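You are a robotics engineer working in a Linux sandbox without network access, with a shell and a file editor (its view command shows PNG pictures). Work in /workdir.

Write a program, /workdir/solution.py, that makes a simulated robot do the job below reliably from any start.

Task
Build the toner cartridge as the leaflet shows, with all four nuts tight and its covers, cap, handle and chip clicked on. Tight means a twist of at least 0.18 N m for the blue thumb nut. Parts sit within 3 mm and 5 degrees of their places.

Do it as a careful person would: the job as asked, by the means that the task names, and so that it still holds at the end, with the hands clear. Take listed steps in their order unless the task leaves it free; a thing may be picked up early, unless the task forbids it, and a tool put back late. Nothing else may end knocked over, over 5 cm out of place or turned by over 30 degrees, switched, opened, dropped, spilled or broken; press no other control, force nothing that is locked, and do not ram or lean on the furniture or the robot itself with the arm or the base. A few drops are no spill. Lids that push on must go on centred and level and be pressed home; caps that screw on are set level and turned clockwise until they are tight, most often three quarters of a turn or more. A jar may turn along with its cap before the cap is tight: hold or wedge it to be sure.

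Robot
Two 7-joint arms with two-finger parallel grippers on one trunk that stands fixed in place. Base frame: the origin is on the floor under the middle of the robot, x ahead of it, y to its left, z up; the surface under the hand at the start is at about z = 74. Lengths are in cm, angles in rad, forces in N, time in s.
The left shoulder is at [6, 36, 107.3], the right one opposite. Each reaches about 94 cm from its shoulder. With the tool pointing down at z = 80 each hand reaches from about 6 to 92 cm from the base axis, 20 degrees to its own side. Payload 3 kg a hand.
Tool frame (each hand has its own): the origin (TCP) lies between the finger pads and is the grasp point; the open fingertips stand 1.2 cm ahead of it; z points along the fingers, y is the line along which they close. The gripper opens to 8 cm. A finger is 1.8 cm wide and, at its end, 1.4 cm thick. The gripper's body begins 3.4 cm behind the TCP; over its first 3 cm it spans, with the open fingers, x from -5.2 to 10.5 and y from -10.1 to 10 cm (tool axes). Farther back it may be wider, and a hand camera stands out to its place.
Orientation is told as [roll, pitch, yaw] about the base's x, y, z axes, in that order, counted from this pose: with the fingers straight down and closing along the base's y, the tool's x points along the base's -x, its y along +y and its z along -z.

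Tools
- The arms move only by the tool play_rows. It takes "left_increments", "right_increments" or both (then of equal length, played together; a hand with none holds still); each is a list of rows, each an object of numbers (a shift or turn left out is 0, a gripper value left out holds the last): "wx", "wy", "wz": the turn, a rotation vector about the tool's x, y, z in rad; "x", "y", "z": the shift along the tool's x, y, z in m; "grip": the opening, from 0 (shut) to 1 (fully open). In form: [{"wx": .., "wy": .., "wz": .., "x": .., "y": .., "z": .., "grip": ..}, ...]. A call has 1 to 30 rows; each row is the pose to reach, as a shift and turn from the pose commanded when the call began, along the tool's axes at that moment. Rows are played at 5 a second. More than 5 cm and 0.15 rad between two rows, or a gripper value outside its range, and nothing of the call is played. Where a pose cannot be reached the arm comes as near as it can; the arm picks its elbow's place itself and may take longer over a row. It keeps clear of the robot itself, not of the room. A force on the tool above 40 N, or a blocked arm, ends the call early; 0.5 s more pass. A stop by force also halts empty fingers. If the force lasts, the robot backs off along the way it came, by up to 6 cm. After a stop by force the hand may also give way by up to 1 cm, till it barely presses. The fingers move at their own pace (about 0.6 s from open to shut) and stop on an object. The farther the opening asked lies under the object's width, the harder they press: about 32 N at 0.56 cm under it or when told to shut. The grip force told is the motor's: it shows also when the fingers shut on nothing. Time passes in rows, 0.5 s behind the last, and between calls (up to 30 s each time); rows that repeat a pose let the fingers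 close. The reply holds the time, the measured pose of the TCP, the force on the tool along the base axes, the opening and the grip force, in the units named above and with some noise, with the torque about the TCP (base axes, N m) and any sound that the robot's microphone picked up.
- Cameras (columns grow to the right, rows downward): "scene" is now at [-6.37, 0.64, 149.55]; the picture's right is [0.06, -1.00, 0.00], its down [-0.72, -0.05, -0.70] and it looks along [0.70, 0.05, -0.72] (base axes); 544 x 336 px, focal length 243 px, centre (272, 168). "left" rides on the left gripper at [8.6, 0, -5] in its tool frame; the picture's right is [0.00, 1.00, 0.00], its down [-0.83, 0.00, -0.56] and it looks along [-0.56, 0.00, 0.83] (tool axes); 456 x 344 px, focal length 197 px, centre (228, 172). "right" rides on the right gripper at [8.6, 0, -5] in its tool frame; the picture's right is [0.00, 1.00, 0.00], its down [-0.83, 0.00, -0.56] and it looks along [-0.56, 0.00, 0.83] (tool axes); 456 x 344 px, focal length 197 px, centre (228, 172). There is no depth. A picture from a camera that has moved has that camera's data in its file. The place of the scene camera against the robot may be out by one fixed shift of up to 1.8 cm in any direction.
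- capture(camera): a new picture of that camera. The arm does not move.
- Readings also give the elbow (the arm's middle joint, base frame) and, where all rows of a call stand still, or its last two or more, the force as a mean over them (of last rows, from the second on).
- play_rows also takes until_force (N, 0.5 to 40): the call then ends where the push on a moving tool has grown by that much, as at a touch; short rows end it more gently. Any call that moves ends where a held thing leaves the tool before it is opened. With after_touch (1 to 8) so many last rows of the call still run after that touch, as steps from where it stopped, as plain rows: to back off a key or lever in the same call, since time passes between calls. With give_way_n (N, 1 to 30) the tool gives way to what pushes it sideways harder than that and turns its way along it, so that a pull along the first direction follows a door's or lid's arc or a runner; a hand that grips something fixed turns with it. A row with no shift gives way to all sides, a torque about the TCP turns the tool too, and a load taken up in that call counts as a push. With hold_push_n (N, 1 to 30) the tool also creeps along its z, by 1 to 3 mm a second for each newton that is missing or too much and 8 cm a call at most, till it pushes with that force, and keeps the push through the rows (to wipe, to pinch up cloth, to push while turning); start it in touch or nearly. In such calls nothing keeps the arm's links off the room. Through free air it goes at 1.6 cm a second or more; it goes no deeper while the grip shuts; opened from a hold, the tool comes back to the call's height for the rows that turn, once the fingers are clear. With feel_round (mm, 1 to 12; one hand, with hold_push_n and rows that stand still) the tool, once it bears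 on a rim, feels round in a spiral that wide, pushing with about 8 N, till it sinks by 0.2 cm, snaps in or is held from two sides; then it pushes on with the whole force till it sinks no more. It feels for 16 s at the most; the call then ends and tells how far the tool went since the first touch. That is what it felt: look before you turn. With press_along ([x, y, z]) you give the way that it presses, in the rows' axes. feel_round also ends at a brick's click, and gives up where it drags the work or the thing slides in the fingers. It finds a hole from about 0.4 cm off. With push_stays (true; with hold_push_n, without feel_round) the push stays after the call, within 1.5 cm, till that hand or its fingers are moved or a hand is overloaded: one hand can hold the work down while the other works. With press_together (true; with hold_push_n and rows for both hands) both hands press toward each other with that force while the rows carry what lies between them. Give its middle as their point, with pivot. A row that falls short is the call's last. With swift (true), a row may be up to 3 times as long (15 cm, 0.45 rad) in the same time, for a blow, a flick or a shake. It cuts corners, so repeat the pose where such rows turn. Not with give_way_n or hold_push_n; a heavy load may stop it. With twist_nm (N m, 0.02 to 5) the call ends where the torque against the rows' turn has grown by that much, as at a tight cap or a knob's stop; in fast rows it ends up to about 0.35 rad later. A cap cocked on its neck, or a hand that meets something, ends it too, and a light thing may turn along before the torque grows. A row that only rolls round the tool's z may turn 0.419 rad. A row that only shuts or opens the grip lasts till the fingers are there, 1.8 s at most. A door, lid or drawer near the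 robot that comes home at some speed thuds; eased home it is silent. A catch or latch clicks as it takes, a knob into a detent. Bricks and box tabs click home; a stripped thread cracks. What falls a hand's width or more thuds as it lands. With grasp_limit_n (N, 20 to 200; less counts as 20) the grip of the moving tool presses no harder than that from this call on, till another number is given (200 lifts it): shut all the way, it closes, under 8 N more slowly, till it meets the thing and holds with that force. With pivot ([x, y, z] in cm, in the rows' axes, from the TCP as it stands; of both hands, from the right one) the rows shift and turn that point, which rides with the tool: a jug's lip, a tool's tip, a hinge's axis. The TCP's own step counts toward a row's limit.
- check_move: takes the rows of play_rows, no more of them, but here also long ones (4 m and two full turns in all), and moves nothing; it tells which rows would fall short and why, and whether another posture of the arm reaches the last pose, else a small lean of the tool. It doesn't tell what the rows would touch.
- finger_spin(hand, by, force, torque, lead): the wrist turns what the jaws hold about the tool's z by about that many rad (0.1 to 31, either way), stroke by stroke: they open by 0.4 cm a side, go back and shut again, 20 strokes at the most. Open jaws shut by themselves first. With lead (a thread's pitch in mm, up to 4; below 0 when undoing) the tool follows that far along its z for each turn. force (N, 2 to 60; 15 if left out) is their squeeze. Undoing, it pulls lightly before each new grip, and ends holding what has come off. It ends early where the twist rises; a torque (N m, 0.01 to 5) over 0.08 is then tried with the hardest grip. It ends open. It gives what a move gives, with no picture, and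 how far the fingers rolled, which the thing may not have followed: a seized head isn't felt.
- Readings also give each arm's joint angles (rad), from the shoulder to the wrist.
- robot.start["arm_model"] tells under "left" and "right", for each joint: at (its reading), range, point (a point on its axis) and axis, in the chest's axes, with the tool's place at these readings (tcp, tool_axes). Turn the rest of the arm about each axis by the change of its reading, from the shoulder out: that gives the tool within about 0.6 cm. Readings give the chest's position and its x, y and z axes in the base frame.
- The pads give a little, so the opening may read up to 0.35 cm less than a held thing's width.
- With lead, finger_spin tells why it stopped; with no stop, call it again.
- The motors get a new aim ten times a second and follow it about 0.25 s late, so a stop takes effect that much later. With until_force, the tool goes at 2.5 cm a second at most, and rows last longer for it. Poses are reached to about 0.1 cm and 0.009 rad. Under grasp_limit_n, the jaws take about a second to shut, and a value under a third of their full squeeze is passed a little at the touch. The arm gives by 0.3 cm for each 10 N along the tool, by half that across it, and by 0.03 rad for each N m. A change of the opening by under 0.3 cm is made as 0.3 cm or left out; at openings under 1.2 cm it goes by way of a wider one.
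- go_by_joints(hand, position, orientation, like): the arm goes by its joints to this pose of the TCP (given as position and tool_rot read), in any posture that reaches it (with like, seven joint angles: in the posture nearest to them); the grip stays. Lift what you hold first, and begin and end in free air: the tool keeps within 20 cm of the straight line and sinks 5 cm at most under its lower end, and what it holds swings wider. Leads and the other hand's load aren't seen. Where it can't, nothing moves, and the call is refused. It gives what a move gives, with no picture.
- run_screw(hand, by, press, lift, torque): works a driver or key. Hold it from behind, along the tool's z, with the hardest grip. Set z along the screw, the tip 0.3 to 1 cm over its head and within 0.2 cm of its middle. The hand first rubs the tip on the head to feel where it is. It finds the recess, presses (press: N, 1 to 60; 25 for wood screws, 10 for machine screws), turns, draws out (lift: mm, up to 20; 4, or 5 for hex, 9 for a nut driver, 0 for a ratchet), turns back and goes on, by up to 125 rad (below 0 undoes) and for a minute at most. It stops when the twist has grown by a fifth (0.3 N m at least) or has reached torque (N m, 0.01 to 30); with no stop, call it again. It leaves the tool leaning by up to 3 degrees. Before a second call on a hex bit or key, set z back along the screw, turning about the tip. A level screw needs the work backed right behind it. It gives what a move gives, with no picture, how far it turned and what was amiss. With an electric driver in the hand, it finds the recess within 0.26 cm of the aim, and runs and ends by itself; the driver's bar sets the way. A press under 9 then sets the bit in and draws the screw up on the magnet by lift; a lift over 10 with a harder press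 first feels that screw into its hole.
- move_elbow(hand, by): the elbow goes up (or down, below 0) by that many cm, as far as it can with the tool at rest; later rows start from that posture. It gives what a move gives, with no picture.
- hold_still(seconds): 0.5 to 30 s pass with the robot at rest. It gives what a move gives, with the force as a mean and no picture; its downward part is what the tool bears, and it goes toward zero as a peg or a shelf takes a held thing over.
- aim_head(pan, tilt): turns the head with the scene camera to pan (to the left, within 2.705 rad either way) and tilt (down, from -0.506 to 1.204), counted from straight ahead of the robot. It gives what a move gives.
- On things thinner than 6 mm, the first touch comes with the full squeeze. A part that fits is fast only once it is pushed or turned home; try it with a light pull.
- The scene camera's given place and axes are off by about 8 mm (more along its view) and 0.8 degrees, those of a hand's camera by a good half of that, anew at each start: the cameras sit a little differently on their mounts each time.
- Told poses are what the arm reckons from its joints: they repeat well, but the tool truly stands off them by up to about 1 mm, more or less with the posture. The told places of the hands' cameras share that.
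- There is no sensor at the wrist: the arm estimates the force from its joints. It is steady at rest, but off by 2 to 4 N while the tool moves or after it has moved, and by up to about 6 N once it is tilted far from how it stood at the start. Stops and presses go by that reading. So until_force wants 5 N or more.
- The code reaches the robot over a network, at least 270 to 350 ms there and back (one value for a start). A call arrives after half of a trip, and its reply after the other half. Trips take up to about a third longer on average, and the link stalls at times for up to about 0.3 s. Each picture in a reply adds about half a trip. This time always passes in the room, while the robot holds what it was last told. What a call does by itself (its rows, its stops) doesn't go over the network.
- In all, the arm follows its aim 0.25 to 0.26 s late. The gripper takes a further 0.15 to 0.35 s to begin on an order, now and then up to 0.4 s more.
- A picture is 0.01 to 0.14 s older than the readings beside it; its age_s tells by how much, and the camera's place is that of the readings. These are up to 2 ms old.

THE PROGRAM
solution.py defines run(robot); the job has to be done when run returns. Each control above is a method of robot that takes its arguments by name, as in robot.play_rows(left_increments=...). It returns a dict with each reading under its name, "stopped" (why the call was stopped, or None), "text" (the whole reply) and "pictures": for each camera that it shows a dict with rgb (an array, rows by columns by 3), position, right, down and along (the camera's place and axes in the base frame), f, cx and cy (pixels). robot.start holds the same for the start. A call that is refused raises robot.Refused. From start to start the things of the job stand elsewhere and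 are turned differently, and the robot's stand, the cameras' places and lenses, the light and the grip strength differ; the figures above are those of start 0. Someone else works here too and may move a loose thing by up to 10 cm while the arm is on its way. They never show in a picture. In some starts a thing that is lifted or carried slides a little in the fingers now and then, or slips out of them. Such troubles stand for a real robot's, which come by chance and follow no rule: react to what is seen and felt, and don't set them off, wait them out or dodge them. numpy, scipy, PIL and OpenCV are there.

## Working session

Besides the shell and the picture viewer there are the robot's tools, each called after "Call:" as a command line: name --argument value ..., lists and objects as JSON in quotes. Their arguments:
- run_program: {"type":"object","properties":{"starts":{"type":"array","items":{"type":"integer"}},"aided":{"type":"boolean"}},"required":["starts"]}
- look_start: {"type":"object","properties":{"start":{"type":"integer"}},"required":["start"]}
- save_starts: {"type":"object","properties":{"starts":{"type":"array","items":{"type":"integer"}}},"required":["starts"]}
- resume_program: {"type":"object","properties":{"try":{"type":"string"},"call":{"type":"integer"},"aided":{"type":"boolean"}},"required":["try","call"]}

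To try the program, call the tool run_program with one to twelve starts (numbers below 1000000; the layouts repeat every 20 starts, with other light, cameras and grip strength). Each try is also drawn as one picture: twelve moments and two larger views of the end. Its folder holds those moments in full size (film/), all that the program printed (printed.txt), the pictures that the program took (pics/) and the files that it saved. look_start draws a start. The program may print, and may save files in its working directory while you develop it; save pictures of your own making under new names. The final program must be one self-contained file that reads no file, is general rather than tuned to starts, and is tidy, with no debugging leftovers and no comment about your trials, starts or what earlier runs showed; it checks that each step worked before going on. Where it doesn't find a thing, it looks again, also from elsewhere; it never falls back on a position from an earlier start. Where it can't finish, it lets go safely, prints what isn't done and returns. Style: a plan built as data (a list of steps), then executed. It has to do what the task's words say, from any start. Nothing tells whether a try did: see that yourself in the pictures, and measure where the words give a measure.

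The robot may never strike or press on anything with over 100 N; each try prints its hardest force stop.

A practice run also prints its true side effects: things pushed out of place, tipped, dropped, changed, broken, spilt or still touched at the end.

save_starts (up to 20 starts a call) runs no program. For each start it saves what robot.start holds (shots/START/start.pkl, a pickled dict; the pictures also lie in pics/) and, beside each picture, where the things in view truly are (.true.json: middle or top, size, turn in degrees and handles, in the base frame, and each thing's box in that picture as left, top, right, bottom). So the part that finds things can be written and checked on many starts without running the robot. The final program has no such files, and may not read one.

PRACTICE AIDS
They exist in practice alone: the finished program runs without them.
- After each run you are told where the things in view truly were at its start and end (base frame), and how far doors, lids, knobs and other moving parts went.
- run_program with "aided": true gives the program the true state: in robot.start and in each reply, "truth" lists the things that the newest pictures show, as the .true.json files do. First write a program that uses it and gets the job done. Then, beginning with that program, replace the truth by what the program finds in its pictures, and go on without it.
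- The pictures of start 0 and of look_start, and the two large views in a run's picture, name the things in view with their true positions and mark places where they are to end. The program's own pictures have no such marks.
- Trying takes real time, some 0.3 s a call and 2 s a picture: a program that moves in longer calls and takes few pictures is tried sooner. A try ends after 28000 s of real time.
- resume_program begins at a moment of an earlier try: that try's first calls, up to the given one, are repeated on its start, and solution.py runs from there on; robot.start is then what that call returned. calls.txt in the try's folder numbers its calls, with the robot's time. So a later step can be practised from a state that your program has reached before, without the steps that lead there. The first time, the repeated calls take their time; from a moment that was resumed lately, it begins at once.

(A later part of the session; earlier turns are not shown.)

```bash
cd /workdir && cat src/30_fit.py src/40_kinds.py src/45_search.py
```

```text
# ---------------------------------------------------------------- fitting shapes to pictures

def tints(rgb):
    """log red / green, log blue / green and log brightness of each pixel."""
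    logs = np.log(cv2.GaussianBlur(np.asarray(rgb, np.float32), (0, 0), 0.7) + 8)
    return np.stack([logs[..., 0] - logs[..., 1], logs[..., 2] - logs[..., 1], logs.mean(-1)], -1)


def colour_cast(rgb):
    """How far a camera's colours are off, judged by the slate-blue plates beside the wooden table."""
    slate, wood = np.array([-0.06, 0.038, 4.77]), np.array([0.18, -0.28])
    values = tints(rgb).reshape(-1, 3)
    values = values[values[:, 2] > 4.2]
    counts = np.histogram2d(values[:, 0], values[:, 1], 160, [(-0.8, 0.8)] * 2)[0]
    casts = grid(*[np.arange(-0.22, 0.225, 0.01)] * 2)
    support = [ndimage.gaussian_filter(counts, blur)[tuple(((casts + tint + 0.8) * 100).astype(int).T)]
               for tint, blur in ((slate[:2], 1.5), (wood, 4))]
    plates = np.linalg.norm(values[:, :2] - slate[:2] - casts[np.argmax(support[0] * support[1])], axis=1) < 0.04
    return np.median(values[plates], axis=0) - slate if plates.any() else np.zeros(3)


class Picture:
    """A picture, the pose of its camera (right, down, along), and the hands that stood in front of it."""

    def __init__(self, data, name, mount=np.eye(4), cast=0.0, hands=()):
        axes = np.stack([data["right"], data["down"], data["along"]], 1)
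        self.name, self.cast, self.hands = name, cast, list(hands)
        self.told = pose(data["position"], Rotation.from_matrix(axes).as_matrix())
        self.camera = self.told @ mount
        self.focal, self.middle = data["f"], np.array([data["cx"], data["cy"]])
        self.rgb = np.asarray(data["rgb"], np.float32)
        self.size = np.array(self.rgb.shape[1::-1])
        self.maps = {}

    @property
    def eye(self):
        return self.camera[:3, 3]

    def project(self, points):
        local = (points - self.eye) @ self.camera[:3, :3]
        return self.middle + self.focal * local[..., :2] / np.maximum(local[..., 2:], 1e-3)

    def rays(self, pixels):
        flat_part = (np.asarray(pixels, float) - self.middle) / self.focal
        return unit(np.concatenate([flat_part, np.ones_like(flat_part[..., :1])], -1) @ self.camera[:3, :3].T)

    def on_level(self, pixels, height):
        rays = self.rays(pixels)
        return self.eye + rays * (height - self.eye[2]) / np.minimum(rays[..., 2:], -1e-3)

    def inside(self, pixels, border=3):
        return ((pixels > border) & (pixels < self.size - border)).all(-1)

    def shows(self, points, others=()):
        """Which points are in the picture and not behind a hand or another body."""
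        shown = self.inside(self.project(points))
        for shape, frame in self.hands + list(others):
            back = inverse(frame)
            shown[shown] = ~shape.hides(apply(back, self.eye), apply(back, points[shown]), 0.08)
        return shown

    def sample(self, pixels, image=None):
        """Values of the picture, or of an image of its size, at these pixels."""
        image = self.rgb if image is None else image
        spots = pixels.reshape(-1, 2).astype(np.float32) - 0.5
        padded = np.resize(spots, (-(-max(len(spots), 1) // 512) * 512, 2)).reshape(-1, 512, 2)
        values = cv2.remap(image, padded, None, cv2.INTER_LINEAR, borderMode=cv2.BORDER_REPLICATE)
        return values.reshape((-1,) + image.shape[2:])[:len(spots)].reshape(pixels.shape[:-1] + image.shape[2:])

    def evidence(self, blur):
        """For each pixel, spread by blur: how like each paint it is, the doubled angle of the edge
        there (two values), and whether it is free of the hands."""
        if not self.maps:
            tint = tints(self.rgb) - np.float32(self.cast)
            maps = []
            for a, b, stray, darkest, lightest in PALETTE.values():
                way, off = np.float32(b) - np.float32(a), tint[..., :2] - np.float32(a)
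                off -= np.clip(off @ way / (way @ way), 0, 1)[..., None] * way
                shade = np.maximum(np.maximum(darkest - tint[..., 2], tint[..., 2] - lightest), 0)
                maps.append(1 / (1 + ((off ** 2).sum(-1) / (1.5 * stray) ** 2 + (shade / 0.15) ** 2) ** 2))
            smooth = cv2.GaussianBlur(np.sqrt(self.rgb + 10), (0, 0), 0.8)
            gx, gy = (cv2.Sobel(smooth, cv2.CV_32F, *order) / 8 for order in ((1, 0), (0, 1)))
            xx, yy, xy = (gx * gx).sum(2), (gy * gy).sum(2), (gx * gy).sum(2)
            maps += [(xx - yy) / (xx + yy + 0.15), 2 * xy / (xx + yy + 0.15)]
            self.maps[0] = np.stack(maps, -1).astype(np.float32)
        if blur not in self.maps:
            free = np.zeros(self.rgb.shape[:2], np.float32)
            free[2:-2, 2:-2] = 1
            for shape, frame in self.hands:
                for box in shape.boxes:
                    corners = apply(frame, grid(*box.T))
                    if ((corners - self.eye) @ self.camera[:3, 2] > 1).all():
                        cv2.fillConvexPoly(free, cv2.convexHull(self.project(corners).astype(np.int32)), 0)
            spread = cv2.GaussianBlur(self.maps[0], (0, 0), blur)
            spread[..., -2:] *= math.hypot(1, blur / 1.5)
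            self.maps[blur] = np.dstack([spread, free])
        return self.maps[blur]

    def rate(self, shape, frames, blur=0.7, skip=1):
        """How well the shape at each of the poses explains the picture, and how much of it is in view."""
        maps = self.evidence(blur).reshape(-1, len(PAINTS) + 3)
        local = (inverse(self.camera) @ frames).astype(np.float32)
        turns, places = local[:, :3, :3].transpose(0, 2, 1), local[:, None, :3, 3]
        eyes = -(turns @ places.transpose(0, 2, 1))[..., 0] - shape.middle
        used, index = np.unique((eyes @ DIRECTIONS.T).argmax(1), return_inverse=True)
        sketch = np.array([shape.sketch(direction)[::skip] for direction in used])[index]

        def spots(points):
            seen = points @ turns + places
            flat_part = seen[..., :2] / np.maximum(seen[..., 2:], 1)
            pixels = np.clip(flat_part * self.focal + np.float32(self.middle), 0, self.size - 1).astype(int)
            return pixels[..., 1] * self.size[0] + pixels[..., 0], flat_part

        (skin, _), (edge, rays), (halo, _) = spots(sketch[..., :3]), spots(sketch[..., 4:7]), spots(sketch[..., 10:])
        ways = sketch[..., 7:10] @ turns
        dx, dy = np.moveaxis(unit(ways[..., :2] - rays * ways[..., 2:]), -1, 0)
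        along_edge = np.maximum(maps[edge, -3] * (dy * dy - dx * dx) - maps[edge, -2] * 2 * dx * dy, -0.2)
        merit = ((maps[skin, sketch[..., 3].astype(int)] - 0.3) * maps[skin, -1]
                 + (0.1 - 0.6 * maps[halo, PAINTS.index(shape.paint)]) * maps[halo, -1]
                 + (along_edge - 0.2) * maps[edge, -1])
        return merit.mean(1), maps[skin, -1].mean(1)

    def edges_of(self, shape, frame, others=()):
        """The edge points of a body that should show, their pixels and the normals there."""
        eye = apply(inverse(frame), self.eye)
        points, tangents = shape.edges(eye)
        keep = self.inside(self.project(apply(frame, points)))
        keep[keep] = ~shape.hides(eye, points[keep])
        keep[keep] = self.shows(apply(frame, points[keep]), others)
        points, tangents = apply(frame, points[keep]), tangents[keep] @ frame[:3, :3].T
        pixels = self.project(points)
        ways = self.project(points + 0.01 * tangents) - pixels
        seen_across = np.linalg.norm(np.cross(unit(points - self.eye), tangents), axis=1) > 0.25
        normals = unit(ways)[:, ::-1] * [1, -1]
        return points[seen_across], pixels[seen_across], normals[seen_across]

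    def nearest_edges(self, pixels, normals, reach):
        """For each pixel, how far along its normal the likeliest edge lies, and its strength."""
        steps = np.arange(-reach - 1.0, reach + 1.01, 0.5)
        spots = pixels[:, None] + normals[:, None] * steps[:, None]
        sideways = (normals[:, ::-1] * [1, -1])[:, None]
        profile = sum(self.sample(spots + sideways * side) for side in (-0.8, 0, 0.8)) / 3
        slope = np.linalg.norm(ndimage.gaussian_filter1d(profile, 1.0, axis=1, order=1), axis=2) * 2
        left, centre, right = slope[:, :-2], slope[:, 1:-1], slope[:, 2:]
        peak = (centre > left) & (centre >= right) & (centre > 0.2 * slope.max(1, keepdims=True))
        merit = peak * np.sqrt(centre) * np.exp(-(steps[1:-1] / reach) ** 2)
        rows, best = np.arange(len(pixels)), merit.argmax(1)
        a, b, c = left[rows, best], centre[rows, best], right[rows, best]
        offset = steps[1:-1][best] + 0.25 * (a - c) / np.minimum(a - 2 * b + c, -1e-6)
        found = merit[rows, best] > 0
        return np.where(found, offset, reach), b * found


@dataclass(eq=False)
class Body:
    """A shape at a pose. play: how far a fit may shift and turn it along its own axes."""
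    shape: Shape
    frame: np.ndarray
    play: tuple = (1e-4,) * 6
    name: str = ""
    match: float = 0.0
    rating: float = 0.0

    @property
    def centre(self):
        return apply(self.frame, self.shape.middle)

    @property
    def merit(self):
        return self.match + self.rating


def fit(pictures, bodies, others=(), mounts=None, reaches=(5, 3, 2, 1.5, 1.5)):
    """Moves the bodies until their edges lie on those in the pictures.

    mounts names the cameras that may be corrected too, each with its play. Sets each body's match,
    the share of its edge points that lie on an edge, and returns the cameras' corrections.
    """
    mounts = mounts or {}
    slots = {name: 6 * (len(bodies) + i) for i, name in enumerate(mounts)}
    weights = 1 / np.concatenate([body.play for body in bodies] + list(mounts.values())) ** 2
    state = np.zeros(len(weights))
    frames, cameras = [body.frame for body in bodies], [picture.camera for picture in pictures]
    for reach in reaches:
        rows, errors, strengths, owners = [], [], [], []
        for picture, (i, body) in itertools.product(pictures, enumerate(bodies)):
            rest = [(b.shape, b.frame) for b in bodies if b is not body] + list(others)
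            points, pixels, normals = picture.edges_of(body.shape, body.frame, rest)
            error, strength = picture.nearest_edges(pixels, normals, reach)
            local = (points - picture.eye) @ picture.camera[:3, :3]
            pull = np.c_[normals, -(normals * local[:, :2]).sum(1) / local[:, 2]] * picture.focal / local[:, 2:]
            own = pull @ picture.camera[:3, :3].T @ body.frame[:3, :3]
            row = np.zeros((len(points), len(state)))
            row[:, 6 * i:6 * i + 6] = np.c_[own, np.cross(apply(inverse(body.frame), points), own)]
            if picture.name in slots:
                row[:, slots[picture.name]:slots[picture.name] + 6] = -np.c_[pull, np.cross(local, pull)]
            rows.append(row)
            errors.append(error)
            strengths.append(strength)
            owners.append(np.full(len(points), i))
        rows, errors, strengths, owners = map(np.concatenate, (rows, errors, strengths, owners))
        trust = strengths ** 2 / (strengths ** 2 + 8.0 ** 2)
        step = np.zeros(len(state))
        for scale in (0.6, 0.4, 0.3, 0.3):
            weight = trust / (1 + ((errors - rows @ step) / (scale * reach)) ** 2) ** 2
            normal = rows.T @ (rows * weight[:, None]) + np.diag(weights)
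            step = np.linalg.solve(normal, rows.T @ (weight * errors) - weights * state)
        state += step
        for i, body in enumerate(bodies):
            body.frame = frames[i] @ untwist(state[6 * i:6 * i + 6])
        for picture, camera in zip(pictures, cameras):
            if picture.name in slots:
                picture.camera = camera @ untwist(state[slots[picture.name]:][:6])
    on_edge = (strengths > 4) * np.exp(-((errors - rows @ step) / 0.9) ** 2)
    for i, body in enumerate(bodies):
        body.match = float(on_edge[owners == i].sum() / max((owners == i).sum(), 12))
    return {name: untwist(state[slot:slot + 6]) for name, slot in slots.items()}


# ---------------------------------------------------------------- kinds of things, and how to hold them

DOWNWARD = pose(turn=np.diag([-1.0, 1.0, -1.0]))
ABOUT_FACE = spin(Z * math.pi)
UPRIGHT, ON_SIDE, OTHER_SIDE, UPSIDE_DOWN, ON_END = X * 0, X * HALF, X * -HALF, X * math.pi, Y * HALF


def tool_at(at, yaw=0.0, pitch=0.0):
    """A tool that points down; pitch lifts its camera."""
    return flat(*at, yaw) @ spin(Y * pitch) @ DOWNWARD


@dataclass(eq=False)
class Grip:
    """The tool's pose in a part's frame, how wide the part is there, and how poor a hold it is."""
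    frame: np.ndarray
    width: float
    cost: float

    @property
    def to_take(self):
        return min(self.width + 1.4, 8.0)

    @property
    def to_leave(self):
        return max(self.width + 0.6, 1.5)


def from_above(x, y, tips, yaws, width, cost=0.0):
    """Grips on an upright part, with the fingertips down to the given height."""
    return [Grip(tool_at((x, y, tips + TIP * math.cos(pitch) + 0.9 * abs(math.sin(pitch))), yaw, pitch), width,
                 cost + abs(pitch)) for yaw in yaws for pitch in np.arange(-4, 7) / 10]


def all_round(closing, width, across, heights, cost=0.0):
    """Grips from every side on a small part; the fingers close along its x or y on a face of the given extent."""
    spans = [[0], spaced(-across / 2, across / 2, 0.15)]
    face = grid(spans[closing], spans[1 - closing], spaced(*heights, 0.15))
    yaws = np.array([0, math.pi]) + (HALF if closing == 0 else 0)
    offsets = pose(grid([-0.7, -0.4, 0, 0.4, 0.7], [0], [0, -0.25, -0.5, -0.75, -1.0]))
    frames = np.concatenate([tool_at(face.mean(0), yaw, pitch) @ offsets
                             for yaw in yaws for pitch in np.arange(-24, 24) * math.pi / 24])
    on_pad = np.einsum("gij,pj->gpi", inverse(frames)[:, [0, 2]], np.c_[face, np.ones(len(face))])
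    cover = (np.abs(on_pad - [0, 0.25]) < 0.85).all(2).mean(1)
    cover = cover / cover.max() - 0.3 * np.abs(on_pad[..., 0].mean(1))
    return [Grip(frame, width, cost + 1 - share) for frame, share in zip(frames, cover) if share > 0.2]


@dataclass(eq=False)
class Kind:
    """What is known of a kind of thing.

    level: how high above the table its lowest point is likely to be. rests: the turns in which it
    may lie. round_axis: an axis about which it may turn unseen. twin: whether it is the same when
    turned end for end. holes: points on its top that tell its two ends apart.
    """
    shape: Shape
    level: float
    grips: list = ()
    rests: tuple = (UPRIGHT,)
    round_axis: int = None
    twin: bool = True
    holes: tuple = ()

    @property
    def small(self):
        return self.shape.radius < 5

    def lying(self, rest):
        """Its pose in one of its rests, with its middle over the origin and its lowest point there."""
        turned = spin(rest) @ shift(*-self.shape.middle)
        return shift(z=-self.shape.lowest(turned)) @ turned

    def play(self, shifts, turns):
        play = np.r_[np.ones(3) * shifts, np.ones(3) * turns]
        if self.round_axis is not None:
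            play[3 + self.round_axis] = 1e-4
        return play

    def same_as(self, frame):
        """The poses that can't be told from this one."""
        if self.round_axis == 2:
            level = math.atan2(frame[2, 1], frame[2, 0]) + HALF
            return frame @ spin(np.outer(level + np.arange(24) * math.pi / 12, Z))
        frames = np.array([frame, frame @ ABOUT_FACE] if self.twin else [frame])
        if self.round_axis == 0:
            rolls = np.arange(-3, 4) / 10
            return np.concatenate([f @ spin(np.outer(rolls - math.atan2(f[2, 1], f[2, 2]), X)) for f in frames])
        return frames

    def off(self, frame, goal):
        """How far a thing is from a goal, and by what angle it is turned from it."""
        error = inverse(goal) @ frame
        distance = np.linalg.norm(apply(error, self.shape.middle) - self.shape.middle)
        if self.round_axis is None:
            return distance, apart(self.same_as(error), np.eye(4))[1].min()
        along = error[self.round_axis, self.round_axis]
        return distance, math.acos(min(abs(along) if self.round_axis == 0 else along, 1))


def roller_kind(paint, radius, core=None):
    grips = from_above(-4.4, 0, -0.47, [0], 2 * radius) + from_above(0, 0, -0.47, [0], 2 * radius, 1.0)
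    return Kind(roller_shape(paint, radius, core), 2.6 - (core or radius), grips, round_axis=0)


LENGTHWISE, CROSSWISE = (-HALF, HALF), (0, math.pi)
KINDS = {
    "mat": Kind(mat_shape(), 0.03),
    "rack": Kind(rack_shape(), 0.03),
    "tray": Kind(tray_shape(), 0.03, twin=False),
    "housing": Kind(housing_shape(), 0.0, from_above(-7.55, 0, 2.2, LENGTHWISE, 0.57), twin=False),
    "auger": roller_kind("white", 1.05, 0.5),
    "supply": roller_kind("yellow", 0.8),
    "developer": roller_kind("black", 1.0),
    "charge": roller_kind("grey", 0.65),
    "drum": roller_kind("teal", 1.2),
    "bar": Kind(bar_shape(), RAIL, from_above(3.2, 0, 0.15, [0], 1.4) + from_above(0.8, 0, 0.15, CROSSWISE, 1.4, 0.4),
                twin=False, holes=((-2.65, 0, 0.79), (6.74, 0, 0.79))),
    "lid": Kind(lid_shape(), RAIL, from_above(0, 0, 0.92, LENGTHWISE, 6.4), twin=False),
    "metering": Kind(metering_shape(), RAIL, from_above(0, 0, 0.24, CROSSWISE, 1.4), twin=False),
    "guard": Kind(guard_shape(), RAIL,
                  from_above(0, -0.05, 0.45, LENGTHWISE, 5.94) + from_above(0, -0.05, 0.45, CROSSWISE, 0.5, 0.3),
                  twin=False, holes=((-9, 2.09, 0.26), (9, 2.09, 0.26))),
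    "nut": Kind(nut_shape(), 0.4, all_round(0, 2.6, 0.9, (0.5, 1.5)),
                (UPRIGHT, X * 0.69, ON_SIDE, UPSIDE_DOWN), round_axis=2),
    "cap": Kind(cap_shape(), 0.4, all_round(0, 2.58, 0.9, (0, 1.42)),
                (UPRIGHT, X * 0.35, ON_SIDE, UPSIDE_DOWN), round_axis=2),
    "chip": Kind(chip_shape(), 0.4, all_round(0, 2.58, 1.12, (0, 1.48)) + all_round(1, 1.12, 2.58, (0, 1.48)),
                 (UPRIGHT, ON_SIDE, OTHER_SIDE, UPSIDE_DOWN, ON_END)),
    "handle": Kind(handle_shape(), 0.4, from_above(0, 0, 1.3, CROSSWISE, 1.48) + all_round(0, 7.16, 1.56, (0.6, 2.75)),
                   (UPRIGHT, ON_SIDE, OTHER_SIDE, UPSIDE_DOWN)),
}


# ---------------------------------------------------------------- searching pictures for things

def guesses(pictures, kind, shape, spots, levels, vacant, count=40):
    """The likeliest poses of a thing that lies on one of the levels, over one of the spots (x, y)."""
    paint, radius = PAINTS.index(shape.paint), shape.radius
    own = shape.skin[shape.skin[:, 3] == paint, :3]
    anchor = np.r_[own[np.linalg.norm(own - shape.middle, axis=1).argmin()], 1]
    yaws = spaced(0, math.pi if kind.twin and len(kind.rests) == 1 else 2 * math.pi, np.clip(1.2 / radius, 0.1, 0.5))
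    turned = np.concatenate([spin(np.outer(yaws, Z)) @ kind.lying(rest) for rest in kind.rests])
    turned[:, :2, 3] -= (turned @ anchor)[:, :2]
    blur, least = (10, 0.05) if shape.paint == "slate" else (1.2, 0.3)
    seeds = []
    for level in levels:
        points = np.c_[spots, np.full(len(spots), TABLE + level + (turned @ anchor)[:, 2].mean())]
        seen = np.array([p.sample(p.project(points), p.evidence(blur)[..., [paint, -1]]) for p in pictures])
        likely = (seen[..., 0] * seen[..., 1]).sum(0) >= least * seen[..., 1].sum(0)
        likely &= seen[..., 1].any(0) | (radius > 12) & np.any([p.inside(p.project(points)) for p in pictures], 0)
        seeds += [(x, y, TABLE + level) for x, y in spots[likely]]
    if not seeds:
        return np.zeros((0, 4, 4))
    frames = (pose(RANDOM.permutation(seeds)[:30000 // len(turned)])[:, None] @ turned).reshape(-1, 4, 4)
    frames = frames[np.argsort(-sum(picture.rate(shape, frames, 2.5, skip=3)[0] for picture in pictures))[:3000]]
    cells = np.c_[frames[:, :2, 3] / min(radius, 2.5), 2 * frames[:, :3, 0], 1.4 * frames[:, :3, 2]].round()
    frames = frames[np.sort(np.unique(cells, axis=0, return_index=True)[1])]
    return frames[vacant(frames)][:count]


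def rating(pictures, shape, frames, blur=0.7):
    """The mean rating of poses over the pictures, each counted by how much of the shape it shows."""
    merits, shares = np.array([picture.rate(shape, frames, blur) for picture in pictures]).transpose(1, 0, 2)
    return merits.sum(0) / np.maximum(shares.sum(0).max(), 1)


def improve(pictures, shape, frames, play, vacant=None, rounds=14):
    """Lets each guess wander, by ever smaller steps, to where it rates best; gives the best first."""
    centre = shift(*shape.middle)
    for i in range(rounds):
        if not len(frames):
            break
        scale, blur = 0.1 ** (i / rounds), (2.5, 1.2, 0.7)[3 * i // rounds]
        steps = RANDOM.normal(size=(len(frames), 32, 6)) * (RANDOM.random((len(frames), 32, 6)) < 0.45)
        steps[:, 0] = 0
        tries = np.repeat(frames, 32, 0) @ centre @ untwist(steps.reshape(-1, 6) * play * scale) @ inverse(centre)
        merits = rating(pictures, shape, tries, blur).reshape(-1, 32)
        order = np.argsort(-merits.max(1))[:max(8, int(0.85 * len(frames)))]
        frames = tries.reshape(-1, 32, 4, 4)[order, merits.argmax(1)[order]]
        frames = frames[vacant(frames)] if vacant else frames
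    return frames


def judged(pictures, shape, frame, play, others):
    """A Body fitted to the pictures from this pose, with its match and rating."""
    body = Body(shape, frame, play)
    fit(pictures, [body], others, reaches=(3, 2, 1.5, 1.5))
    body.rating = rating(pictures, shape, body.frame[None])[0]
    return body


def pick_out(pictures, shape, frames, play, others, vacant=None):
    """Improves guessed poses, and fits the best few that differ."""
    distinct = []
    for frame in improve(pictures, shape, frames, play, vacant):
        if len(distinct) < 4 and not any(alike(frame, other, 0.25, 0.08) for other in distinct):
            distinct.append(frame)
    return [judged(pictures, shape, frame, np.minimum(play, np.repeat((0.4, 0.15), 3)), others) for frame in distinct]


def best_of(bodies):
    return max(bodies, key=lambda body: body.merit, default=None)


def right_way_round(pictures, kind, body, others):
    """The body, or the same turned end for end if that explains the pictures better."""
    middle = shift(*body.shape.middle)
    turned = body.frame @ middle @ ABOUT_FACE @ inverse(middle)
    if kind.holes:
        if hole_shade(pictures, kind, turned) > hole_shade(pictures, kind, body.frame):
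            return body
        return judged(pictures, body.shape, turned, body.play, others)
    return best_of([body] + pick_out(pictures, body.shape, np.array([turned] * 12), 2 * body.play, others))


def hole_shade(pictures, kind, frame):
    """How much lighter than their surroundings the places of a thing's holes are."""
    shade = 0.0
    for picture, hole in itertools.product(pictures, kind.holes):
        points = apply(frame, hole + np.outer([0, -0.55, 0.55], X))
        if picture.shows(points).all():
            light = np.log(picture.sample(picture.project(points)) + 8)[:, 0]
            shade += light[0] - light[1:].mean()
    return shade
```

```bash
cd /workdir && cat src/50_arms.py src/60_world.py
```

```text
# ---------------------------------------------------------------- arms

SIGHT = np.array([-0.5624, 0, 0.8269])
LENS = np.array([8.6, 0, -5.0])


class Trouble(Exception):
    """Something did not go as it should."""


class Arm:
    """One arm: where it is, where it was told to be, what it holds, and its moves."""

    def __init__(self, robot, name, news):
        self.robot, self.name, self.news = robot, name, news
        self.side = 1 if name == "left" else -1
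        self.shoulder = np.add(robot.start["chest position"], robot.start["arm_model"][name]["point"][0])
        self.home = tool_at((45, 48 * self.side, 98))
        self.aim = self.tool
        self.mount, self.cast = np.eye(4), None
        self.held, self.move, self.in_hand = None, None, None
        self.shunned, self.clicks, self.pressing = [], 0, False

    def reading(self, what):
        return self.news[f"{self.name}_{what}"]

    @property
    def tool(self):
        turn = Rotation.from_euler("xyz", self.reading("tool_rot")).as_matrix()
        return pose(self.reading("position"), turn) @ DOWNWARD

    @property
    def opening(self):
        return round(self.reading("opening"), 1)

    def easiest_yaw(self, tools):
        """The yaw in the middle of the wrist's range at the tool's place."""
        offset = tools[..., :3, 3] - self.shoulder
        return np.arctan2(offset[..., 1], offset[..., 0]) - 0.785 * self.side

    def yaw(self, tools):
        middle = self.easiest_yaw(tools)
        yaw = np.arctan2(-tools[..., 1, 0] - tools[..., 0, 1], tools[..., 1, 1] - tools[..., 0, 0])
        return middle + wrap(yaw - middle)

    def spare(self, tools):
        """By how many cm the poses lie within the arm's reach and the wrist's range."""
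        pointing = tools[..., :3, 2]
        wrist = tools[..., :3, 3] - 20.7 * pointing - self.shoulder
        along = (wrist * pointing).sum(-1)
        stretch = np.hypot(along, np.linalg.norm(wrist - along[..., None] * pointing, axis=-1) - 8.8)
        return np.minimum(71.9 - stretch, 20 * (2.65 - np.abs(self.yaw(tools) - self.easiest_yaw(tools))))

    def strain(self, tools, steepest=1.1):
        """How awkward the poses are for this arm; infinite where it can't take them."""
        spare, lean, roll = self.spare(tools), math.pi - slant(tools), np.abs(tools[..., 2, 1])
        cost = (lean + 2 * roll + 0.15 * np.maximum(3 - spare, 0) + 0.05 * np.abs(self.yaw(tools) - self.yaw(self.aim))
                + 0.004 * apart(tools, self.aim)[0] + sum(2 * alike(tools, bad, 1.5, 0.35) for bad in self.shunned))
        return np.where((spare > 0.5) & (lean < steepest) & (roll < 0.4), cost, np.inf)

    def path(self, start, goal, step):
        """Tool poses, a row apart, from one pose to another."""
        a, b = (np.r_[f[:3, 3], self.yaw(f), twist(turn_between(-Z, f[:3, 2]))[3:]] for f in (start, goal))
        turn = abs(b[3] - a[3]) + np.linalg.norm(b[4:] - a[4:])
        count = max(1, math.ceil(max(np.linalg.norm(b[:3] - a[:3]) / step, turn / min(0.14, step / 12))))
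        between = (a + (b - a) * (i + 1) / count for i in range(count))
        return [shift(*c[:3]) @ spin(c[4:]) @ spin(Z * c[3]) @ DOWNWARD for c in between]

    def rows(self, rows, **options):
        """Plays rows; returns why they were stopped, or None."""
        reply = self.robot.play_rows(**{f"{self.name}_increments": rows}, **options)
        self.news.update(reply)
        self.clicks += any(sound in str(reply.get("heard")) for sound in ("snap", "click"))
        if reply["stopped"] or "hold_push_n" in options or any("out of reach" in key for key in reply):
            self.aim = self.tool
        else:
            last = np.array([rows[-1].get(key, 0) for key in ("x", "y", "z", "wx", "wy", "wz")])
            self.aim = self.aim @ untwist(last * np.repeat((100, 1), 3))
        if self.held:
            self.held.frame = self.tool @ self.in_hand
            if self.opening < max(self.move.grip.width - 0.7, 0.25):
                lost, self.held = self.held, None
                lost.frame = shift(z=TABLE + 1 - lost.shape.lowest(lost.frame)) @ lost.frame
                raise Trouble(f"the {lost.name} slipped out of the fingers")
        return reply["stopped"]

    def play(self, frames, opening=None, **options):
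        """Plays the poses as rows; returns why they were stopped, or None."""
        while frames:
            steps = [twist(inverse(self.aim) @ frame) / np.repeat((100, 1), 3) for frame in frames[:30]]
            rows = [dict(zip(("x", "y", "z", "wx", "wy", "wz"), map(float, step)))
                    for step in itertools.takewhile(lambda s: np.linalg.norm(s[3:]) < 2.8, steps)]
            if opening is not None:
                rows[0]["grip"] = min(opening / 8, 1.0)
            stopped = self.rows(rows, **options)
            if stopped or not alike(self.aim, frames[len(rows) - 1], 0.01, 0.001):
                return stopped or "fell short"
            frames = frames[len(rows):]
        return None

    def open(self, opening):
        self.held = None
        self.play([self.aim], opening)

    def shut(self):
        self.play([self.aim], 0.0)

    def feel(self, goal, step, force):
        """Moves slowly to the goal; returns whether something stood in the way."""
        return bool(self.play(self.path(self.aim, goal, step), until_force=force))

    def trim(self):
        """In free air: takes what the tool stands off its aim as lasting."""
        error = twist(inverse(self.aim) @ self.tool)
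        self.aim = self.aim @ untwist(error * (0.6 if np.linalg.norm(error[:3]) < 0.2 else 1))

    def go(self, legs, opening=None):
        """Moves through free air, by legs: each a goal and the length of its rows."""
        frames = [self.aim]
        for goal, step in legs:
            frames += [] if alike(frames[-1], goal, 1e-3, 1e-4) else self.path(frames[-1], goal, step)
        stopped = self.play(frames[1:] + [goal], opening)
        self.trim()
        if not alike(self.tool, goal, 1.0, 0.06):
            self.shunned.append(goal)
            raise Trouble(f"the {self.name} arm did not get there ({stopped})")

    def settle(self, goal, step=1.5):
        """Moves through free air to just this pose."""
        for _ in range(2):
            if not alike(self.tool, goal, 0.07, 0.006):
                self.go([(goal, step)])

    def back_off(self, distance=2.5):
        """Draws the hand back along its fingers."""
        goal = self.tool @ shift(z=-distance)
        self.pressing = False
        self.play(self.path(self.aim, goal, 1.0) + [goal])
        self.trim()


# ---------------------------------------------------------------- what stands where

WORK_AREA = grid(np.arange(42, 96, 0.5), np.arange(-66, 70, 0.5))
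STANDING = ("housing", "rack", "tray", "mat")
ANY_LEVEL = (0.3, 1.5, 2.7, 4.0)
SEEN, SURE = 1.0, 1.35


class Obstacles:
    """The table and the things (shape, pose) that a hand or a part has to keep clear of."""

    def __init__(self, things):
        self.broad = [(shape, inverse(frame)) for shape, frame in things if shape.step > 0.6]
        self.points = np.concatenate([np.zeros((0, 3))] + [
            apply(frame, np.r_[shape.lines[:, :3], shape.skin[:0 if shape.step > 0.6 else None, :3]])
            for shape, frame in things])

    def gap(self, shape, frame):
        """The room around a shape at this pose; of more than 2 cm nothing is told."""
        corners = apply(frame, shape.corners)
        low, high = corners.min(0) - 2, corners.max(0) + 2
        near = self.points[self.points[:, 2] > low[2]]
        near = near[((near > low) & (near < high)).all(1)]
        return min(low[2] + 2 - TABLE, shape.distance(apply(inverse(frame), near)).min(initial=2),
                   *(other.distance(apply(back, corners)).min() for other, back in self.broad))


class World:
    """The robot's two arms, and the things as they were last seen."""

    def __init__(self, robot):
        self.robot, news = robot, dict(robot.start)
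        self.arms = self.left, self.right = [Arm(robot, name, news) for name in ("left", "right")]
        self.standing, self.loose, self.mounted = {}, [], {}

    @property
    def housing(self):
        return self.standing["housing"]

    @property
    def bodies(self):
        return list(self.standing.values()) + self.loose

    def others(self, *but):
        return [(body.shape, body.frame) for body in self.bodies if body not in but]

    def partner(self, arm):
        return self.right if arm is self.left else self.left

    def hand(self, arm):
        return hand_shape(arm.opening), arm.tool

    def assemble(self):
        """Makes the housing's shape that of all that is mounted so far."""
        self.housing.shape = housing_shape()
        for seat, height in self.mounted.items():
            self.housing.shape.add(KINDS[seat.name].shape, shift(z=height) @ seat.frame)

    # ---- moving

    def room_for(self, arm, opening=None):
        """A function that tells the room around the arm's hand, and what it holds, at a pose of the tool."""
        obstacles = Obstacles(self.others(arm.held) + [self.hand(self.partner(arm))])
        load = [(hand_shape(max(arm.opening, round(opening or 0, 1))), np.eye(4))]
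        load += [(arm.held.shape, arm.in_hand)] if arm.held else []
        return lambda tool: min(obstacles.gap(shape, tool @ frame) for shape, frame in load)

    def travel(self, arm, goal, opening=None):
        """Takes the hand up, across and down to the goal, by the lowest way that keeps clear."""
        if arm.pressing:
            arm.back_off()
        room, pace = self.room_for(arm, opening), 3.5 if arm.held else 4.5
        lowest = min(arm.aim[2, 3], goal[2, 3])
        ways = sorted(itertools.product(np.arange(0, 27, 1.5), (0, 8, 18)), key=sum)
        for rise, back in ways:
            up, over = (shift(z=max(lowest + rise - frame[2, 3], 0)) @ frame for frame in (arm.aim, goal))
            corners = [up, shift(-back) @ up, shift(-back) @ over, over] if back else [up, over]
            across = (frame for a, b in zip(corners, corners[1:]) for frame in arm.path(a, b, 3))
            if all(room(frame) > 1.3 for frame in itertools.chain((over, up), across)):
                legs = [(up, 2)] + [(corner, pace) for corner in corners[1:]] + [(goal, 2)]
                return arm.go(legs, opening)
        raise Trouble(f"there is no free way for the {arm.name} hand")

    def park(self, arm):
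        if not alike(arm.aim, arm.home, 2, 0.1):
            self.travel(arm, arm.home)

    # ---- looking

    def look(self, arm):
        data = self.robot.capture(camera=arm.name)["pictures"][arm.name]
        if arm.cast is None:
            arm.cast = colour_cast(data["rgb"])
        hands = [(hand_shape(arm.opening, False), arm.tool), self.hand(self.partner(arm))]
        return Picture(data, arm.name, arm.mount, arm.cast, hands)

    def view(self, arm, target, distance, yaw=0.0, pitch=0.0, aside=0.0):
        """A picture of the target, from as near to the given distance and side as the hand can go."""
        middle = arm.easiest_yaw(pose(target))
        tool = tool_at(target, middle + np.clip(wrap(yaw - middle), -2.4, 2.4), pitch)
        tool, room = tool @ pose(aside * Y - LENS - distance * SIGHT), self.room_for(arm)
        for _ in range(60):
            if arm.spare(tool) < 1.5:
                tool = pose(unit(arm.shoulder - tool[:3, 3])) @ tool
            elif room(tool) < 1.9:
                tool = shift(-0.5, 0, 1) @ tool
        self.travel(arm, tool)
        return self.look(arm)

    def nearer_arm(self, point):
        return min(self.arms, key=lambda arm: np.linalg.norm(arm.shoulder - point))

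    def vacancy(self, body):
        """A function that tells at which poses the body would not lie inside another."""
        solid = [(shape, inverse(frame)) for shape, frame in self.others(body)
                 if (shape.paint == "slate") == (body.shape.paint == "slate")]
        probes = body.shape.middle + np.outer(np.linspace(-0.35, 0.35, 5) * np.ptp(body.shape.corners[:, 0]), X)
        if body.name in STANDING:
            probes[:, 2] = 0.2

        def vacant(frames):
            points = (probes @ frames[:, :3, :3].transpose(0, 2, 1) + frames[:, None, :3, 3]).reshape(-1, 3)
            inside = np.any([np.zeros(len(points))] + [s.distance(apply(back, points)) < 0.08 for s, back in solid], 0)
            return inside.reshape(-1, 5).sum(1) < 2
        return vacant

    def candidates(self, pictures, body, spots, levels):
        """Bodies like this one that the pictures may show over the spots, apart from those already known."""
        kind, others, vacant = KINDS[body.name], self.others(body), self.vacancy(body)
        frames = guesses(pictures, kind, body.shape, spots, levels, vacant)
        found = pick_out(pictures, body.shape, frames, self.leeway(body), others, vacant)
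        if found and not kind.twin:
            return [right_way_round(pictures, kind, best_of(found), others)]
        return found

    @staticmethod
    def leeway(body):
        """The steps by which a search shifts and turns a guess."""
        if body.name in STANDING:
            return np.array([1.2, 1.2, 0.3, 1e-4, 1e-4, 0.1])
        return KINDS[body.name].play(0.6, min(0.3, 1.0 / body.shape.radius))

    def adopt(self, body, found, enough=SEEN):
        """Takes over the pose of what was found, if that is convincing."""
        if found is None or found.merit < enough:
            return False
        body.frame, body.match, body.rating = found.frame, found.match, found.rating
        if body.name in STANDING:
            body.frame = shift(z=np.clip(found.frame[2, 3], TABLE - 0.15, TABLE + 0.15) - found.frame[2, 3]) @ body.frame
        return True

    def refind(self, pictures, body):
        """Finds a body again, where it was or some way off; returns whether the pictures show it."""
        kind, others, leeway = KINDS[body.name], self.others(body), self.leeway(body)
        kept = judged(pictures, body.shape, body.frame, 0.3 * leeway, others)
        found = pick_out(pictures, body.shape, np.array([body.frame] * 10), leeway, others)
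        if kind.small or best_of([kept] + found).merit < SURE:
            spots = WORK_AREA[np.linalg.norm(WORK_AREA - body.centre[:2], axis=1) < (4 if kept.merit > SEEN else 14)]
            level = body.shape.lowest(body.frame) - TABLE
            levels = ANY_LEVEL if kept.merit < SEEN and body.name not in STANDING else [level]
            found += self.candidates(pictures, body, spots, levels)
        best = best_of(found)
        return self.adopt(body, kept if kept.merit + (0.02 if kind.small else 0.1) > best.merit else best)

    def search(self, body):
        """Looks for a body all over the table, beginning where it was last seen."""
        places = sorted(grid([56, 74], [-40, -14, 12, 38], [TABLE]), key=lambda p: np.linalg.norm(p - body.centre))
        levels = [KINDS[body.name].level] if body.name in STANDING else ANY_LEVEL
        for place in [np.r_[body.centre[:2], TABLE]] + places:
            arm = self.nearer_arm(place)
            self.park(self.partner(arm))
            pictures = [self.view(arm, place, 27, 0, 0.3, aside) for aside in (-6, 6)]
            spots = WORK_AREA[np.abs(WORK_AREA - place[:2]).max(1) < 22]
            if self.adopt(body, best_of(self.candidates(pictures, body, spots, levels))):
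                return
        raise Trouble(f"the {body.name} is nowhere to be seen")

    def check_hold(self, picture, arm):
        """Finds how the held part sits in the fingers; it can only have slid or turned between the pads."""
        part, closing = arm.held, np.abs(arm.in_hand[1, :3]) > 0.7
        others = self.others(part)
        for slide in (0.5, 1.5):
            play = KINDS[part.name].play(np.where(closing, 0.02, slide), np.where(closing, slide / 3, 0.004))
            kept = judged([picture], part.shape, part.frame, np.minimum(play, np.repeat((0.15, 0.03), 3)), others)
            best = best_of(pick_out([picture], part.shape, np.array([part.frame] * 16), play, others))
            if self.adopt(part, kept if kept.merit + 0.1 > best.merit else best):
                arm.in_hand = inverse(arm.tool) @ part.frame
                return
        raise Trouble(f"the {part.name} is not to be seen in the hand")
```

```bash
cd /workdir && cat src/70_planning.py src/80_survey.py src/90_plan.py
```

```text
# ---------------------------------------------------------------- choosing arm, grip and place

@dataclass(eq=False)
class Seat:
    """Where a part belongs, in the housing's frame, and how it gets there.

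    stops: the heights above the seat at which it is lined up on its way down. release: the height
    at which it is let go or pressed. rest: the height at which it then stays. presses: points on
    the part where fingertips may press it home; only parts that click on have them.
    """
    name: str
    frame: np.ndarray
    stops: tuple
    release: float
    rest: float = 0.0
    presses: tuple = ()


@dataclass(eq=False)
class Station:
    """The poses that a part may have at one end of a move, and what the hand has to mind there."""
    frames: np.ndarray
    obstacles: Obstacles
    taking: bool = False
    floors: np.ndarray = TABLE
    steepest: float = 1.1
    costs: np.ndarray = 0.0


@dataclass(eq=False)
class Move:
    """An arm, a grip, and the part's pose at each station."""
    arm: Arm
    grip: Grip
    frames: list
    cost: float
    to_seat: bool = False

    def tool(self, station=0):
        return self.frames[station] @ self.grip.frame


def crowding(gap):
    """What it costs to have so little room."""
    return np.where(gap > 0.04, 1.2 * np.clip(1 - gap / 0.5, 0, 1) ** 2 + 0.3 * np.clip(1 - gap / 1.5, 0, 1), np.inf)


def best_move(arm, grips, stations):
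    """The cheapest move of one arm. Room is the slowest to reckon, so it is guessed until a choice hangs on it."""
    strains, costs = [], []
    for station in stations:
        tools = station.frames[:, None] @ np.array([grip.frame for grip in grips])
        strain = arm.strain(tools, station.steepest) + np.reshape(station.costs, (-1, 1))
        guess = strain + 0.25 + crowding(hand_shape(3.0).lowest(tools) - np.reshape(station.floors, (-1, 1)))
        usable = np.isfinite(guess).any(0)
        grips = list(itertools.compress(grips, usable))
        strains, costs = ([table[:, usable] for table in tables] for tables in (strains + [strain], costs + [guess]))
        if not grips:
            return None
    totals = np.array([grip.cost for grip in grips]) + sum(cost.min(0) for cost in costs)
    checked, best = set(), None
    for _ in range(600):
        g = totals.argmin()
        if totals[g] >= (best.cost if best else np.inf):
            break
        grip, rows = grips[g], [cost[:, g].argmin() for cost in costs]
        for end, (station, row) in enumerate(zip(stations, rows)):
            if (end, row, g) not in checked:
                checked.add((end, row, g))
                hand = hand_shape(round(grip.to_take if station.taking else grip.to_leave, 1))
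                gap = station.obstacles.gap(hand, station.frames[row] @ grip.frame)
                costs[end][row, g] = strains[end][row, g] + crowding(gap)
        total = grip.cost + sum(cost[row, g] for cost, row in zip(costs, rows))
        if total < (best.cost if best else np.inf):
            best = Move(arm, grip, [station.frames[row] for station, row in zip(stations, rows)], total)
        totals[g] = grip.cost + sum(cost[:, g].min() for cost in costs)
    return best


def choose(arms, grips, *stations):
    """The cheapest move of any of the arms; None if nothing will do."""
    return min(filter(None, (best_move(arm, grips, stations) for arm in arms)), key=lambda m: m.cost, default=None)


def taking(world, part, frame):
    kind = KINDS[part.name]
    obstacles = Obstacles(world.others(part) + [(part.shape, frame)])
    return Station(kind.same_as(frame), obstacles, True, part.shape.lowest(frame) if kind.small else TABLE)


def leaving(world, part, frames, steepest=1.1, costs=0.0):
    floors = part.shape.lowest(frames) - 0.1 if KINDS[part.name].small else TABLE
    return Station(frames, Obstacles(world.others(part)), False, floors, steepest, costs)


def seating(world, part, seat):
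    kind = KINDS[part.name]
    frames = kind.same_as(world.housing.frame @ shift(z=seat.release) @ seat.frame)
    return leaving(world, part, frames, 0.35 if kind.small else 0.65)


def free_spots(world, part):
    """Places on the plates with room to set down a small part."""
    spots = np.concatenate([apply(plate.frame, grid(*[spaced(2 - size, size - 2, 2.5) for size in plate.shape.corners.max(0)[:2]], [PLATE]))
                            for plate in world.standing.values() if plate.shape.paint == "slate"])
    points = Obstacles(world.others(part)).points
    room = cKDTree(points[points[:, 2] > TABLE + PLATE + 0.3, :2]).query(spots[:, :2])[0] - part.shape.radius
    merit = np.minimum(room, 6) - 0.1 * np.linalg.norm(spots - part.centre, axis=1) - 100 * (room < 1.5)
    chosen = []
    for spot in spots[np.argsort(-merit)[:(merit > -50).sum()]]:
        if len(chosen) < 8 and all(math.dist(spot, other) > 5 for other in chosen):
            chosen.append(spot)
    return np.reshape(chosen, (-1, 3))


def berths(world, part, upright=True):
    """Places where a part can be set down in order to be taken anew, and what each costs.

    A small part may be let go a little tilted, and falls upright; or it is laid with its top toward
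    the robot, where there is room for the hand to lean that sets it up.
    """
    kind = KINDS[part.name]
    if kind.small:
        tilts = [UPRIGHT, X * 0.26, X * -0.26, Y * 0.26, Y * -0.26]
        if upright:
            turns = [(yaw, tilt, tilt) for yaw in np.arange(12) * math.pi / 6 for tilt in tilts]
        else:
            turns = [(yaw - side * HALF, X * side * HALF + tilt, tilt)
                     for yaw in (-0.3, 0, 0.3) for side in (-1, 1) for tilt in tilts[:3]]
        lying = np.array([flat(0, 0, 0.1, yaw) @ kind.lying(rest) for yaw, rest, _ in turns])
        frames = pose(free_spots(world, part))[:, None] @ lying
        costs = [np.linalg.norm(tilt) for *_, tilt in turns] + 0.15 * RANDOM.random(frames.shape[:2])
        return frames.reshape(-1, 4, 4), costs.ravel()
    places = [world.housing.frame @ shift(x, 0, WALL) for x in (0.3, -3)]
    if kind.round_axis is None:
        places += [world.standing["tray"].frame @ shift(0, y, RAIL) for y in (10, 7, 4, 1, -2, -5)]
    frames = [place @ flat(0, 0, 0.1, yaw) @ kind.lying(UPRIGHT) for place in places for yaw in (0, math.pi)]
    obstacles = Obstacles(world.others(part))
    frames = np.reshape([f for f in frames if obstacles.gap(part.shape, shift(z=0.8) @ f) > 0.7], (-1, 4, 4))
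    return frames, np.zeros(len(frames))


def route(world, part, seat):
    """The next move of a part: to its seat if one hold will do, else to a berth from which it can go on."""
    kind, home, here = KINDS[part.name], seating(world, part, seat), taking(world, part, part.frame)
    move = choose(world.arms, kind.grips, here, home)
    if move:
        move.to_seat = True
        return move
    frames, costs = berths(world, part)
    for _ in range(8):
        move = choose(world.arms, kind.grips, here, leaving(world, part, frames, costs=costs)) if len(frames) else None
        if not move:
            break
        left = pose(move.frames[1][:3, 3]) @ shift(z=-0.1) @ spin(Z * heading(move.frames[1]))
        if choose(world.arms, kind.grips, taking(world, part, left), home):
            return move
        other = ~alike(frames, move.frames[1], 1.5, 4 if kind.small else 1)
        frames, costs = frames[other], costs[other]
    frames, costs = berths(world, part, upright=False)
    if kind.small and len(frames):
        costs = costs + 5 * alike(frames, part.frame, 4, 0.6)
        return choose(world.arms, kind.grips, here, leaving(world, part, frames, costs=costs))
    return None


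# ---------------------------------------------------------------- the first look round

LOADS = {"rack": ("drum", "supply", "developer", "charge", "auger"),
         "tray": ("guard", "metering", "lid", "bar", "bar"),
         "mat": ("cap", "handle", "nut", "nut", "nut", "nut", "chip")}


def unplaced(name, near=(68, 0, TABLE)):
    return Body(KINDS[name].shape, pose(near), name=name)


def calibrate(world, pictures, bodies, reaches):
    """Finds how the hand cameras really sit, from several views of the same bodies."""
    for body in bodies:
        body.play = 0.2 * world.leeway(body)
        if body.name in STANDING:
            body.frame, body.play = flat(*body.frame[:2, 3], TABLE, heading(body.frame)), (1, 1, 1e-4, 1e-4, 1e-4, 0.1)
    mounts = {arm.name: np.repeat((0.6, 0.01), 3) for arm in world.arms}
    corrections = fit(pictures, bodies, world.others(*bodies), mounts, reaches)
    for arm in world.arms:
        arm.mount = arm.mount @ corrections[arm.name]


def find_leaflet(world, pictures):
    """The leaflet leans back behind the housing; its foot is where the table turns white."""
    x, y = world.housing.frame[:2, 3]
    xs = x + np.arange(8, 26, 0.2)
    points = grid(xs, y + np.arange(-10, 10, 0.5), [TABLE])
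    shown = np.array([p.shows(points, world.others()) for p in pictures])
    white = np.array([p.sample(p.project(points), p.evidence(0.7)[..., PAINTS.index("white")]) for p in pictures])
    counts, whites = (values.sum(0).reshape(len(xs), -1).sum(1) for values in (shown, shown * white))
    foot = xs[np.cumsum(0.2 * counts - whites).argmax()]
    return Body(leaflet_shape(), shift(foot, y, TABLE) @ spin(Y * math.pi / 6), name="leaflet")


def find_part(world, pictures, name, plate):
    """Finds a part on or beside its plate. A roller is likeliest to lie right across the rack."""
    body, kind, found = unplaced(name), KINDS[name], []
    if kind.round_axis == 0:
        frames = plate.frame @ pose(grid([0], np.arange(-12, 12, 0.1), [2.6]))
        frames = frames[world.vacancy(body)(frames)]
        best = frames[rating(pictures, body.shape, frames).argmax()]
        found = [judged(pictures, body.shape, best, kind.play(0.1, 0.01), world.others())]
    if not world.adopt(body, best_of(found), 0.9):
        offsets = apply(inverse(plate.frame), np.c_[WORK_AREA, np.full(len(WORK_AREA), TABLE)])[:, :2]
        spots = WORK_AREA[(np.abs(offsets) < plate.shape.corners.max(0)[:2] + 5).all(1)]
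        if not world.adopt(body, best_of(world.candidates(pictures, body, spots, [kind.level]))):
            return
    world.loose.append(body)


def survey(world):
    """Finds the housing, the plates and the parts on them."""
    left, right = world.arms
    wide = [world.view(right, (68, -16, TABLE), 37, 0, 0.4), world.view(left, (68, 27, TABLE), 37, 0, 0.4)]
    for name in ("housing", "rack", "tray", "mat"):
        body = unplaced(name)
        found = [b for picture in wide for b in world.candidates([picture], body, WORK_AREA, [KINDS[name].level])]
        if not world.adopt(body, best_of(found), 0.8):
            world.search(body)
        world.standing[name] = body
    housing, rack, tray, mat = world.standing.values()
    middle = (housing.centre + mat.centre) / 2
    views = {"rack": [wide[1], world.view(left, rack.centre, 28, 0.7, 0.4)],
             "mat": wide + [world.view(right, middle, 28, 1.1, 0.4)],
             "tray": [wide[0], world.view(right, tray.centre, 28, -0.7, 0.4)]}
    views["mat"].append(world.view(left, middle, 28, -1.1, 0.4))
    pictures = views["mat"] + [views["rack"][1], views["tray"][1]]
    calibrate(world, pictures, [rack, tray, mat], (14, 10, 7, 5, 3))
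    world.refind(views["mat"][2:], housing)
    calibrate(world, pictures, world.bodies, (3, 2, 1.5))
    known, world.standing["leaflet"] = world.bodies, find_leaflet(world, views["mat"])
    for plate, names in LOADS.items():
        for name in names:
            find_part(world, views[plate], name, world.standing[plate])
    calibrate(world, pictures, known + world.loose, (2, 1.5))


# ---------------------------------------------------------------- the plan

def roller_seat(name):
    """There is no room for fingers beside a seated roller: it is let go in the mouth of its slots."""
    x, bottom = SLOTS[name]
    mouth = END_WALL - 0.15 - bottom
    return Seat(name, flat(x, 0, bottom + 0.3, -HALF), (mouth + 0.6,), mouth)


def bar_seat(y):
    return Seat("bar", shift(0.31, y, END_WALL), (2.45, 1.15), 0.15)


def nut_seat(y):
    return Seat("nut", shift(STUD_X, y, 4.2 if abs(y) < 10 else 4.6), (1.6,), 0.75, rest=0.62)


LID = Seat("lid", flat(HOPPER_X, 0, 3.2, -HALF), (0.8,), 0.1,
           presses=([(0, 0, 0.8)], [(-6, -0.3, 0.8)], [(6, -0.3, 0.8)]))
METERING = Seat("metering", flat(STUD_X, 0, WALL, -HALF), (2.2,), 0.25)
NUTS = [nut_seat(y) for y in (-6.2, -13.3, 6.2, 13.3)]
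GUARD = Seat("guard", flat(5.21, 0, WALL, -HALF), (0.8,), 0.12,
             presses=([(0, 2.0, 0.26)], [(-6.5, 2.0, 0.26)], [(6.5, 2.0, 0.26)]))
CHIP = Seat("chip", flat(-8.73, 9.53, 1.53, -HALF), (1.15,), 0.12, presses=([(0, -0.3, 1.48), (0, -0.6, 1.48)],))
HANDLE = Seat("handle", flat(HOPPER_X, 0, 4.0, -HALF), (1.15,), 0.12, presses=([(0, 0, 2.75)],))
CAP = Seat("cap", shift(HOPPER_X, -8.8, 4.0), (1.2,), 0.12, presses=([(0, 0, 1.42)],))

PLAN = [
    ("find the parts", survey),
    ("set the housing within reach", draw_near),
    ("lay in the auger", mount, roller_seat("auger")),
    ("lay in the supply roller", mount, roller_seat("supply")),
    ("lay in the developer roller", mount, roller_seat("developer")),
    ("lay in the charge roller", mount, roller_seat("charge")),
    ("lay in the drum", mount, roller_seat("drum")),
    ("put on the left bearing bar", mount, bar_seat(13.3)),
    ("put on the right bearing bar", mount, bar_seat(-13.3)),
    ("click on the hopper lid", mount, LID),
    ("put on the metering bar", mount, METERING),
    *[(f"put on nut {i}", mount, seat) for i, seat in enumerate(NUTS, 1)],
    *[(f"tighten nut {i}", tighten, seat) for i, seat in enumerate(NUTS, 1)],
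    ("click on the drum guard", mount, GUARD),
    ("click on the chip", mount, CHIP),
    ("click on the handle", mount, HANDLE),
    ("click on the cap", mount, CAP),
]


def run(robot):
    world = World(robot)
    for done, (title, skill, *arguments) in enumerate(PLAN):
        try:
            skill(world, *arguments)
        except (Trouble, robot.Refused) as trouble:
            print(f"Stopped: {trouble}. Not done: {'; '.join(step[0] for step in PLAN[done:])}.")
            break
        print(f"Done: {title}.")
    recover(world)
    for arm in world.arms:
        with contextlib.suppress(Trouble):
            world.park(arm)
```

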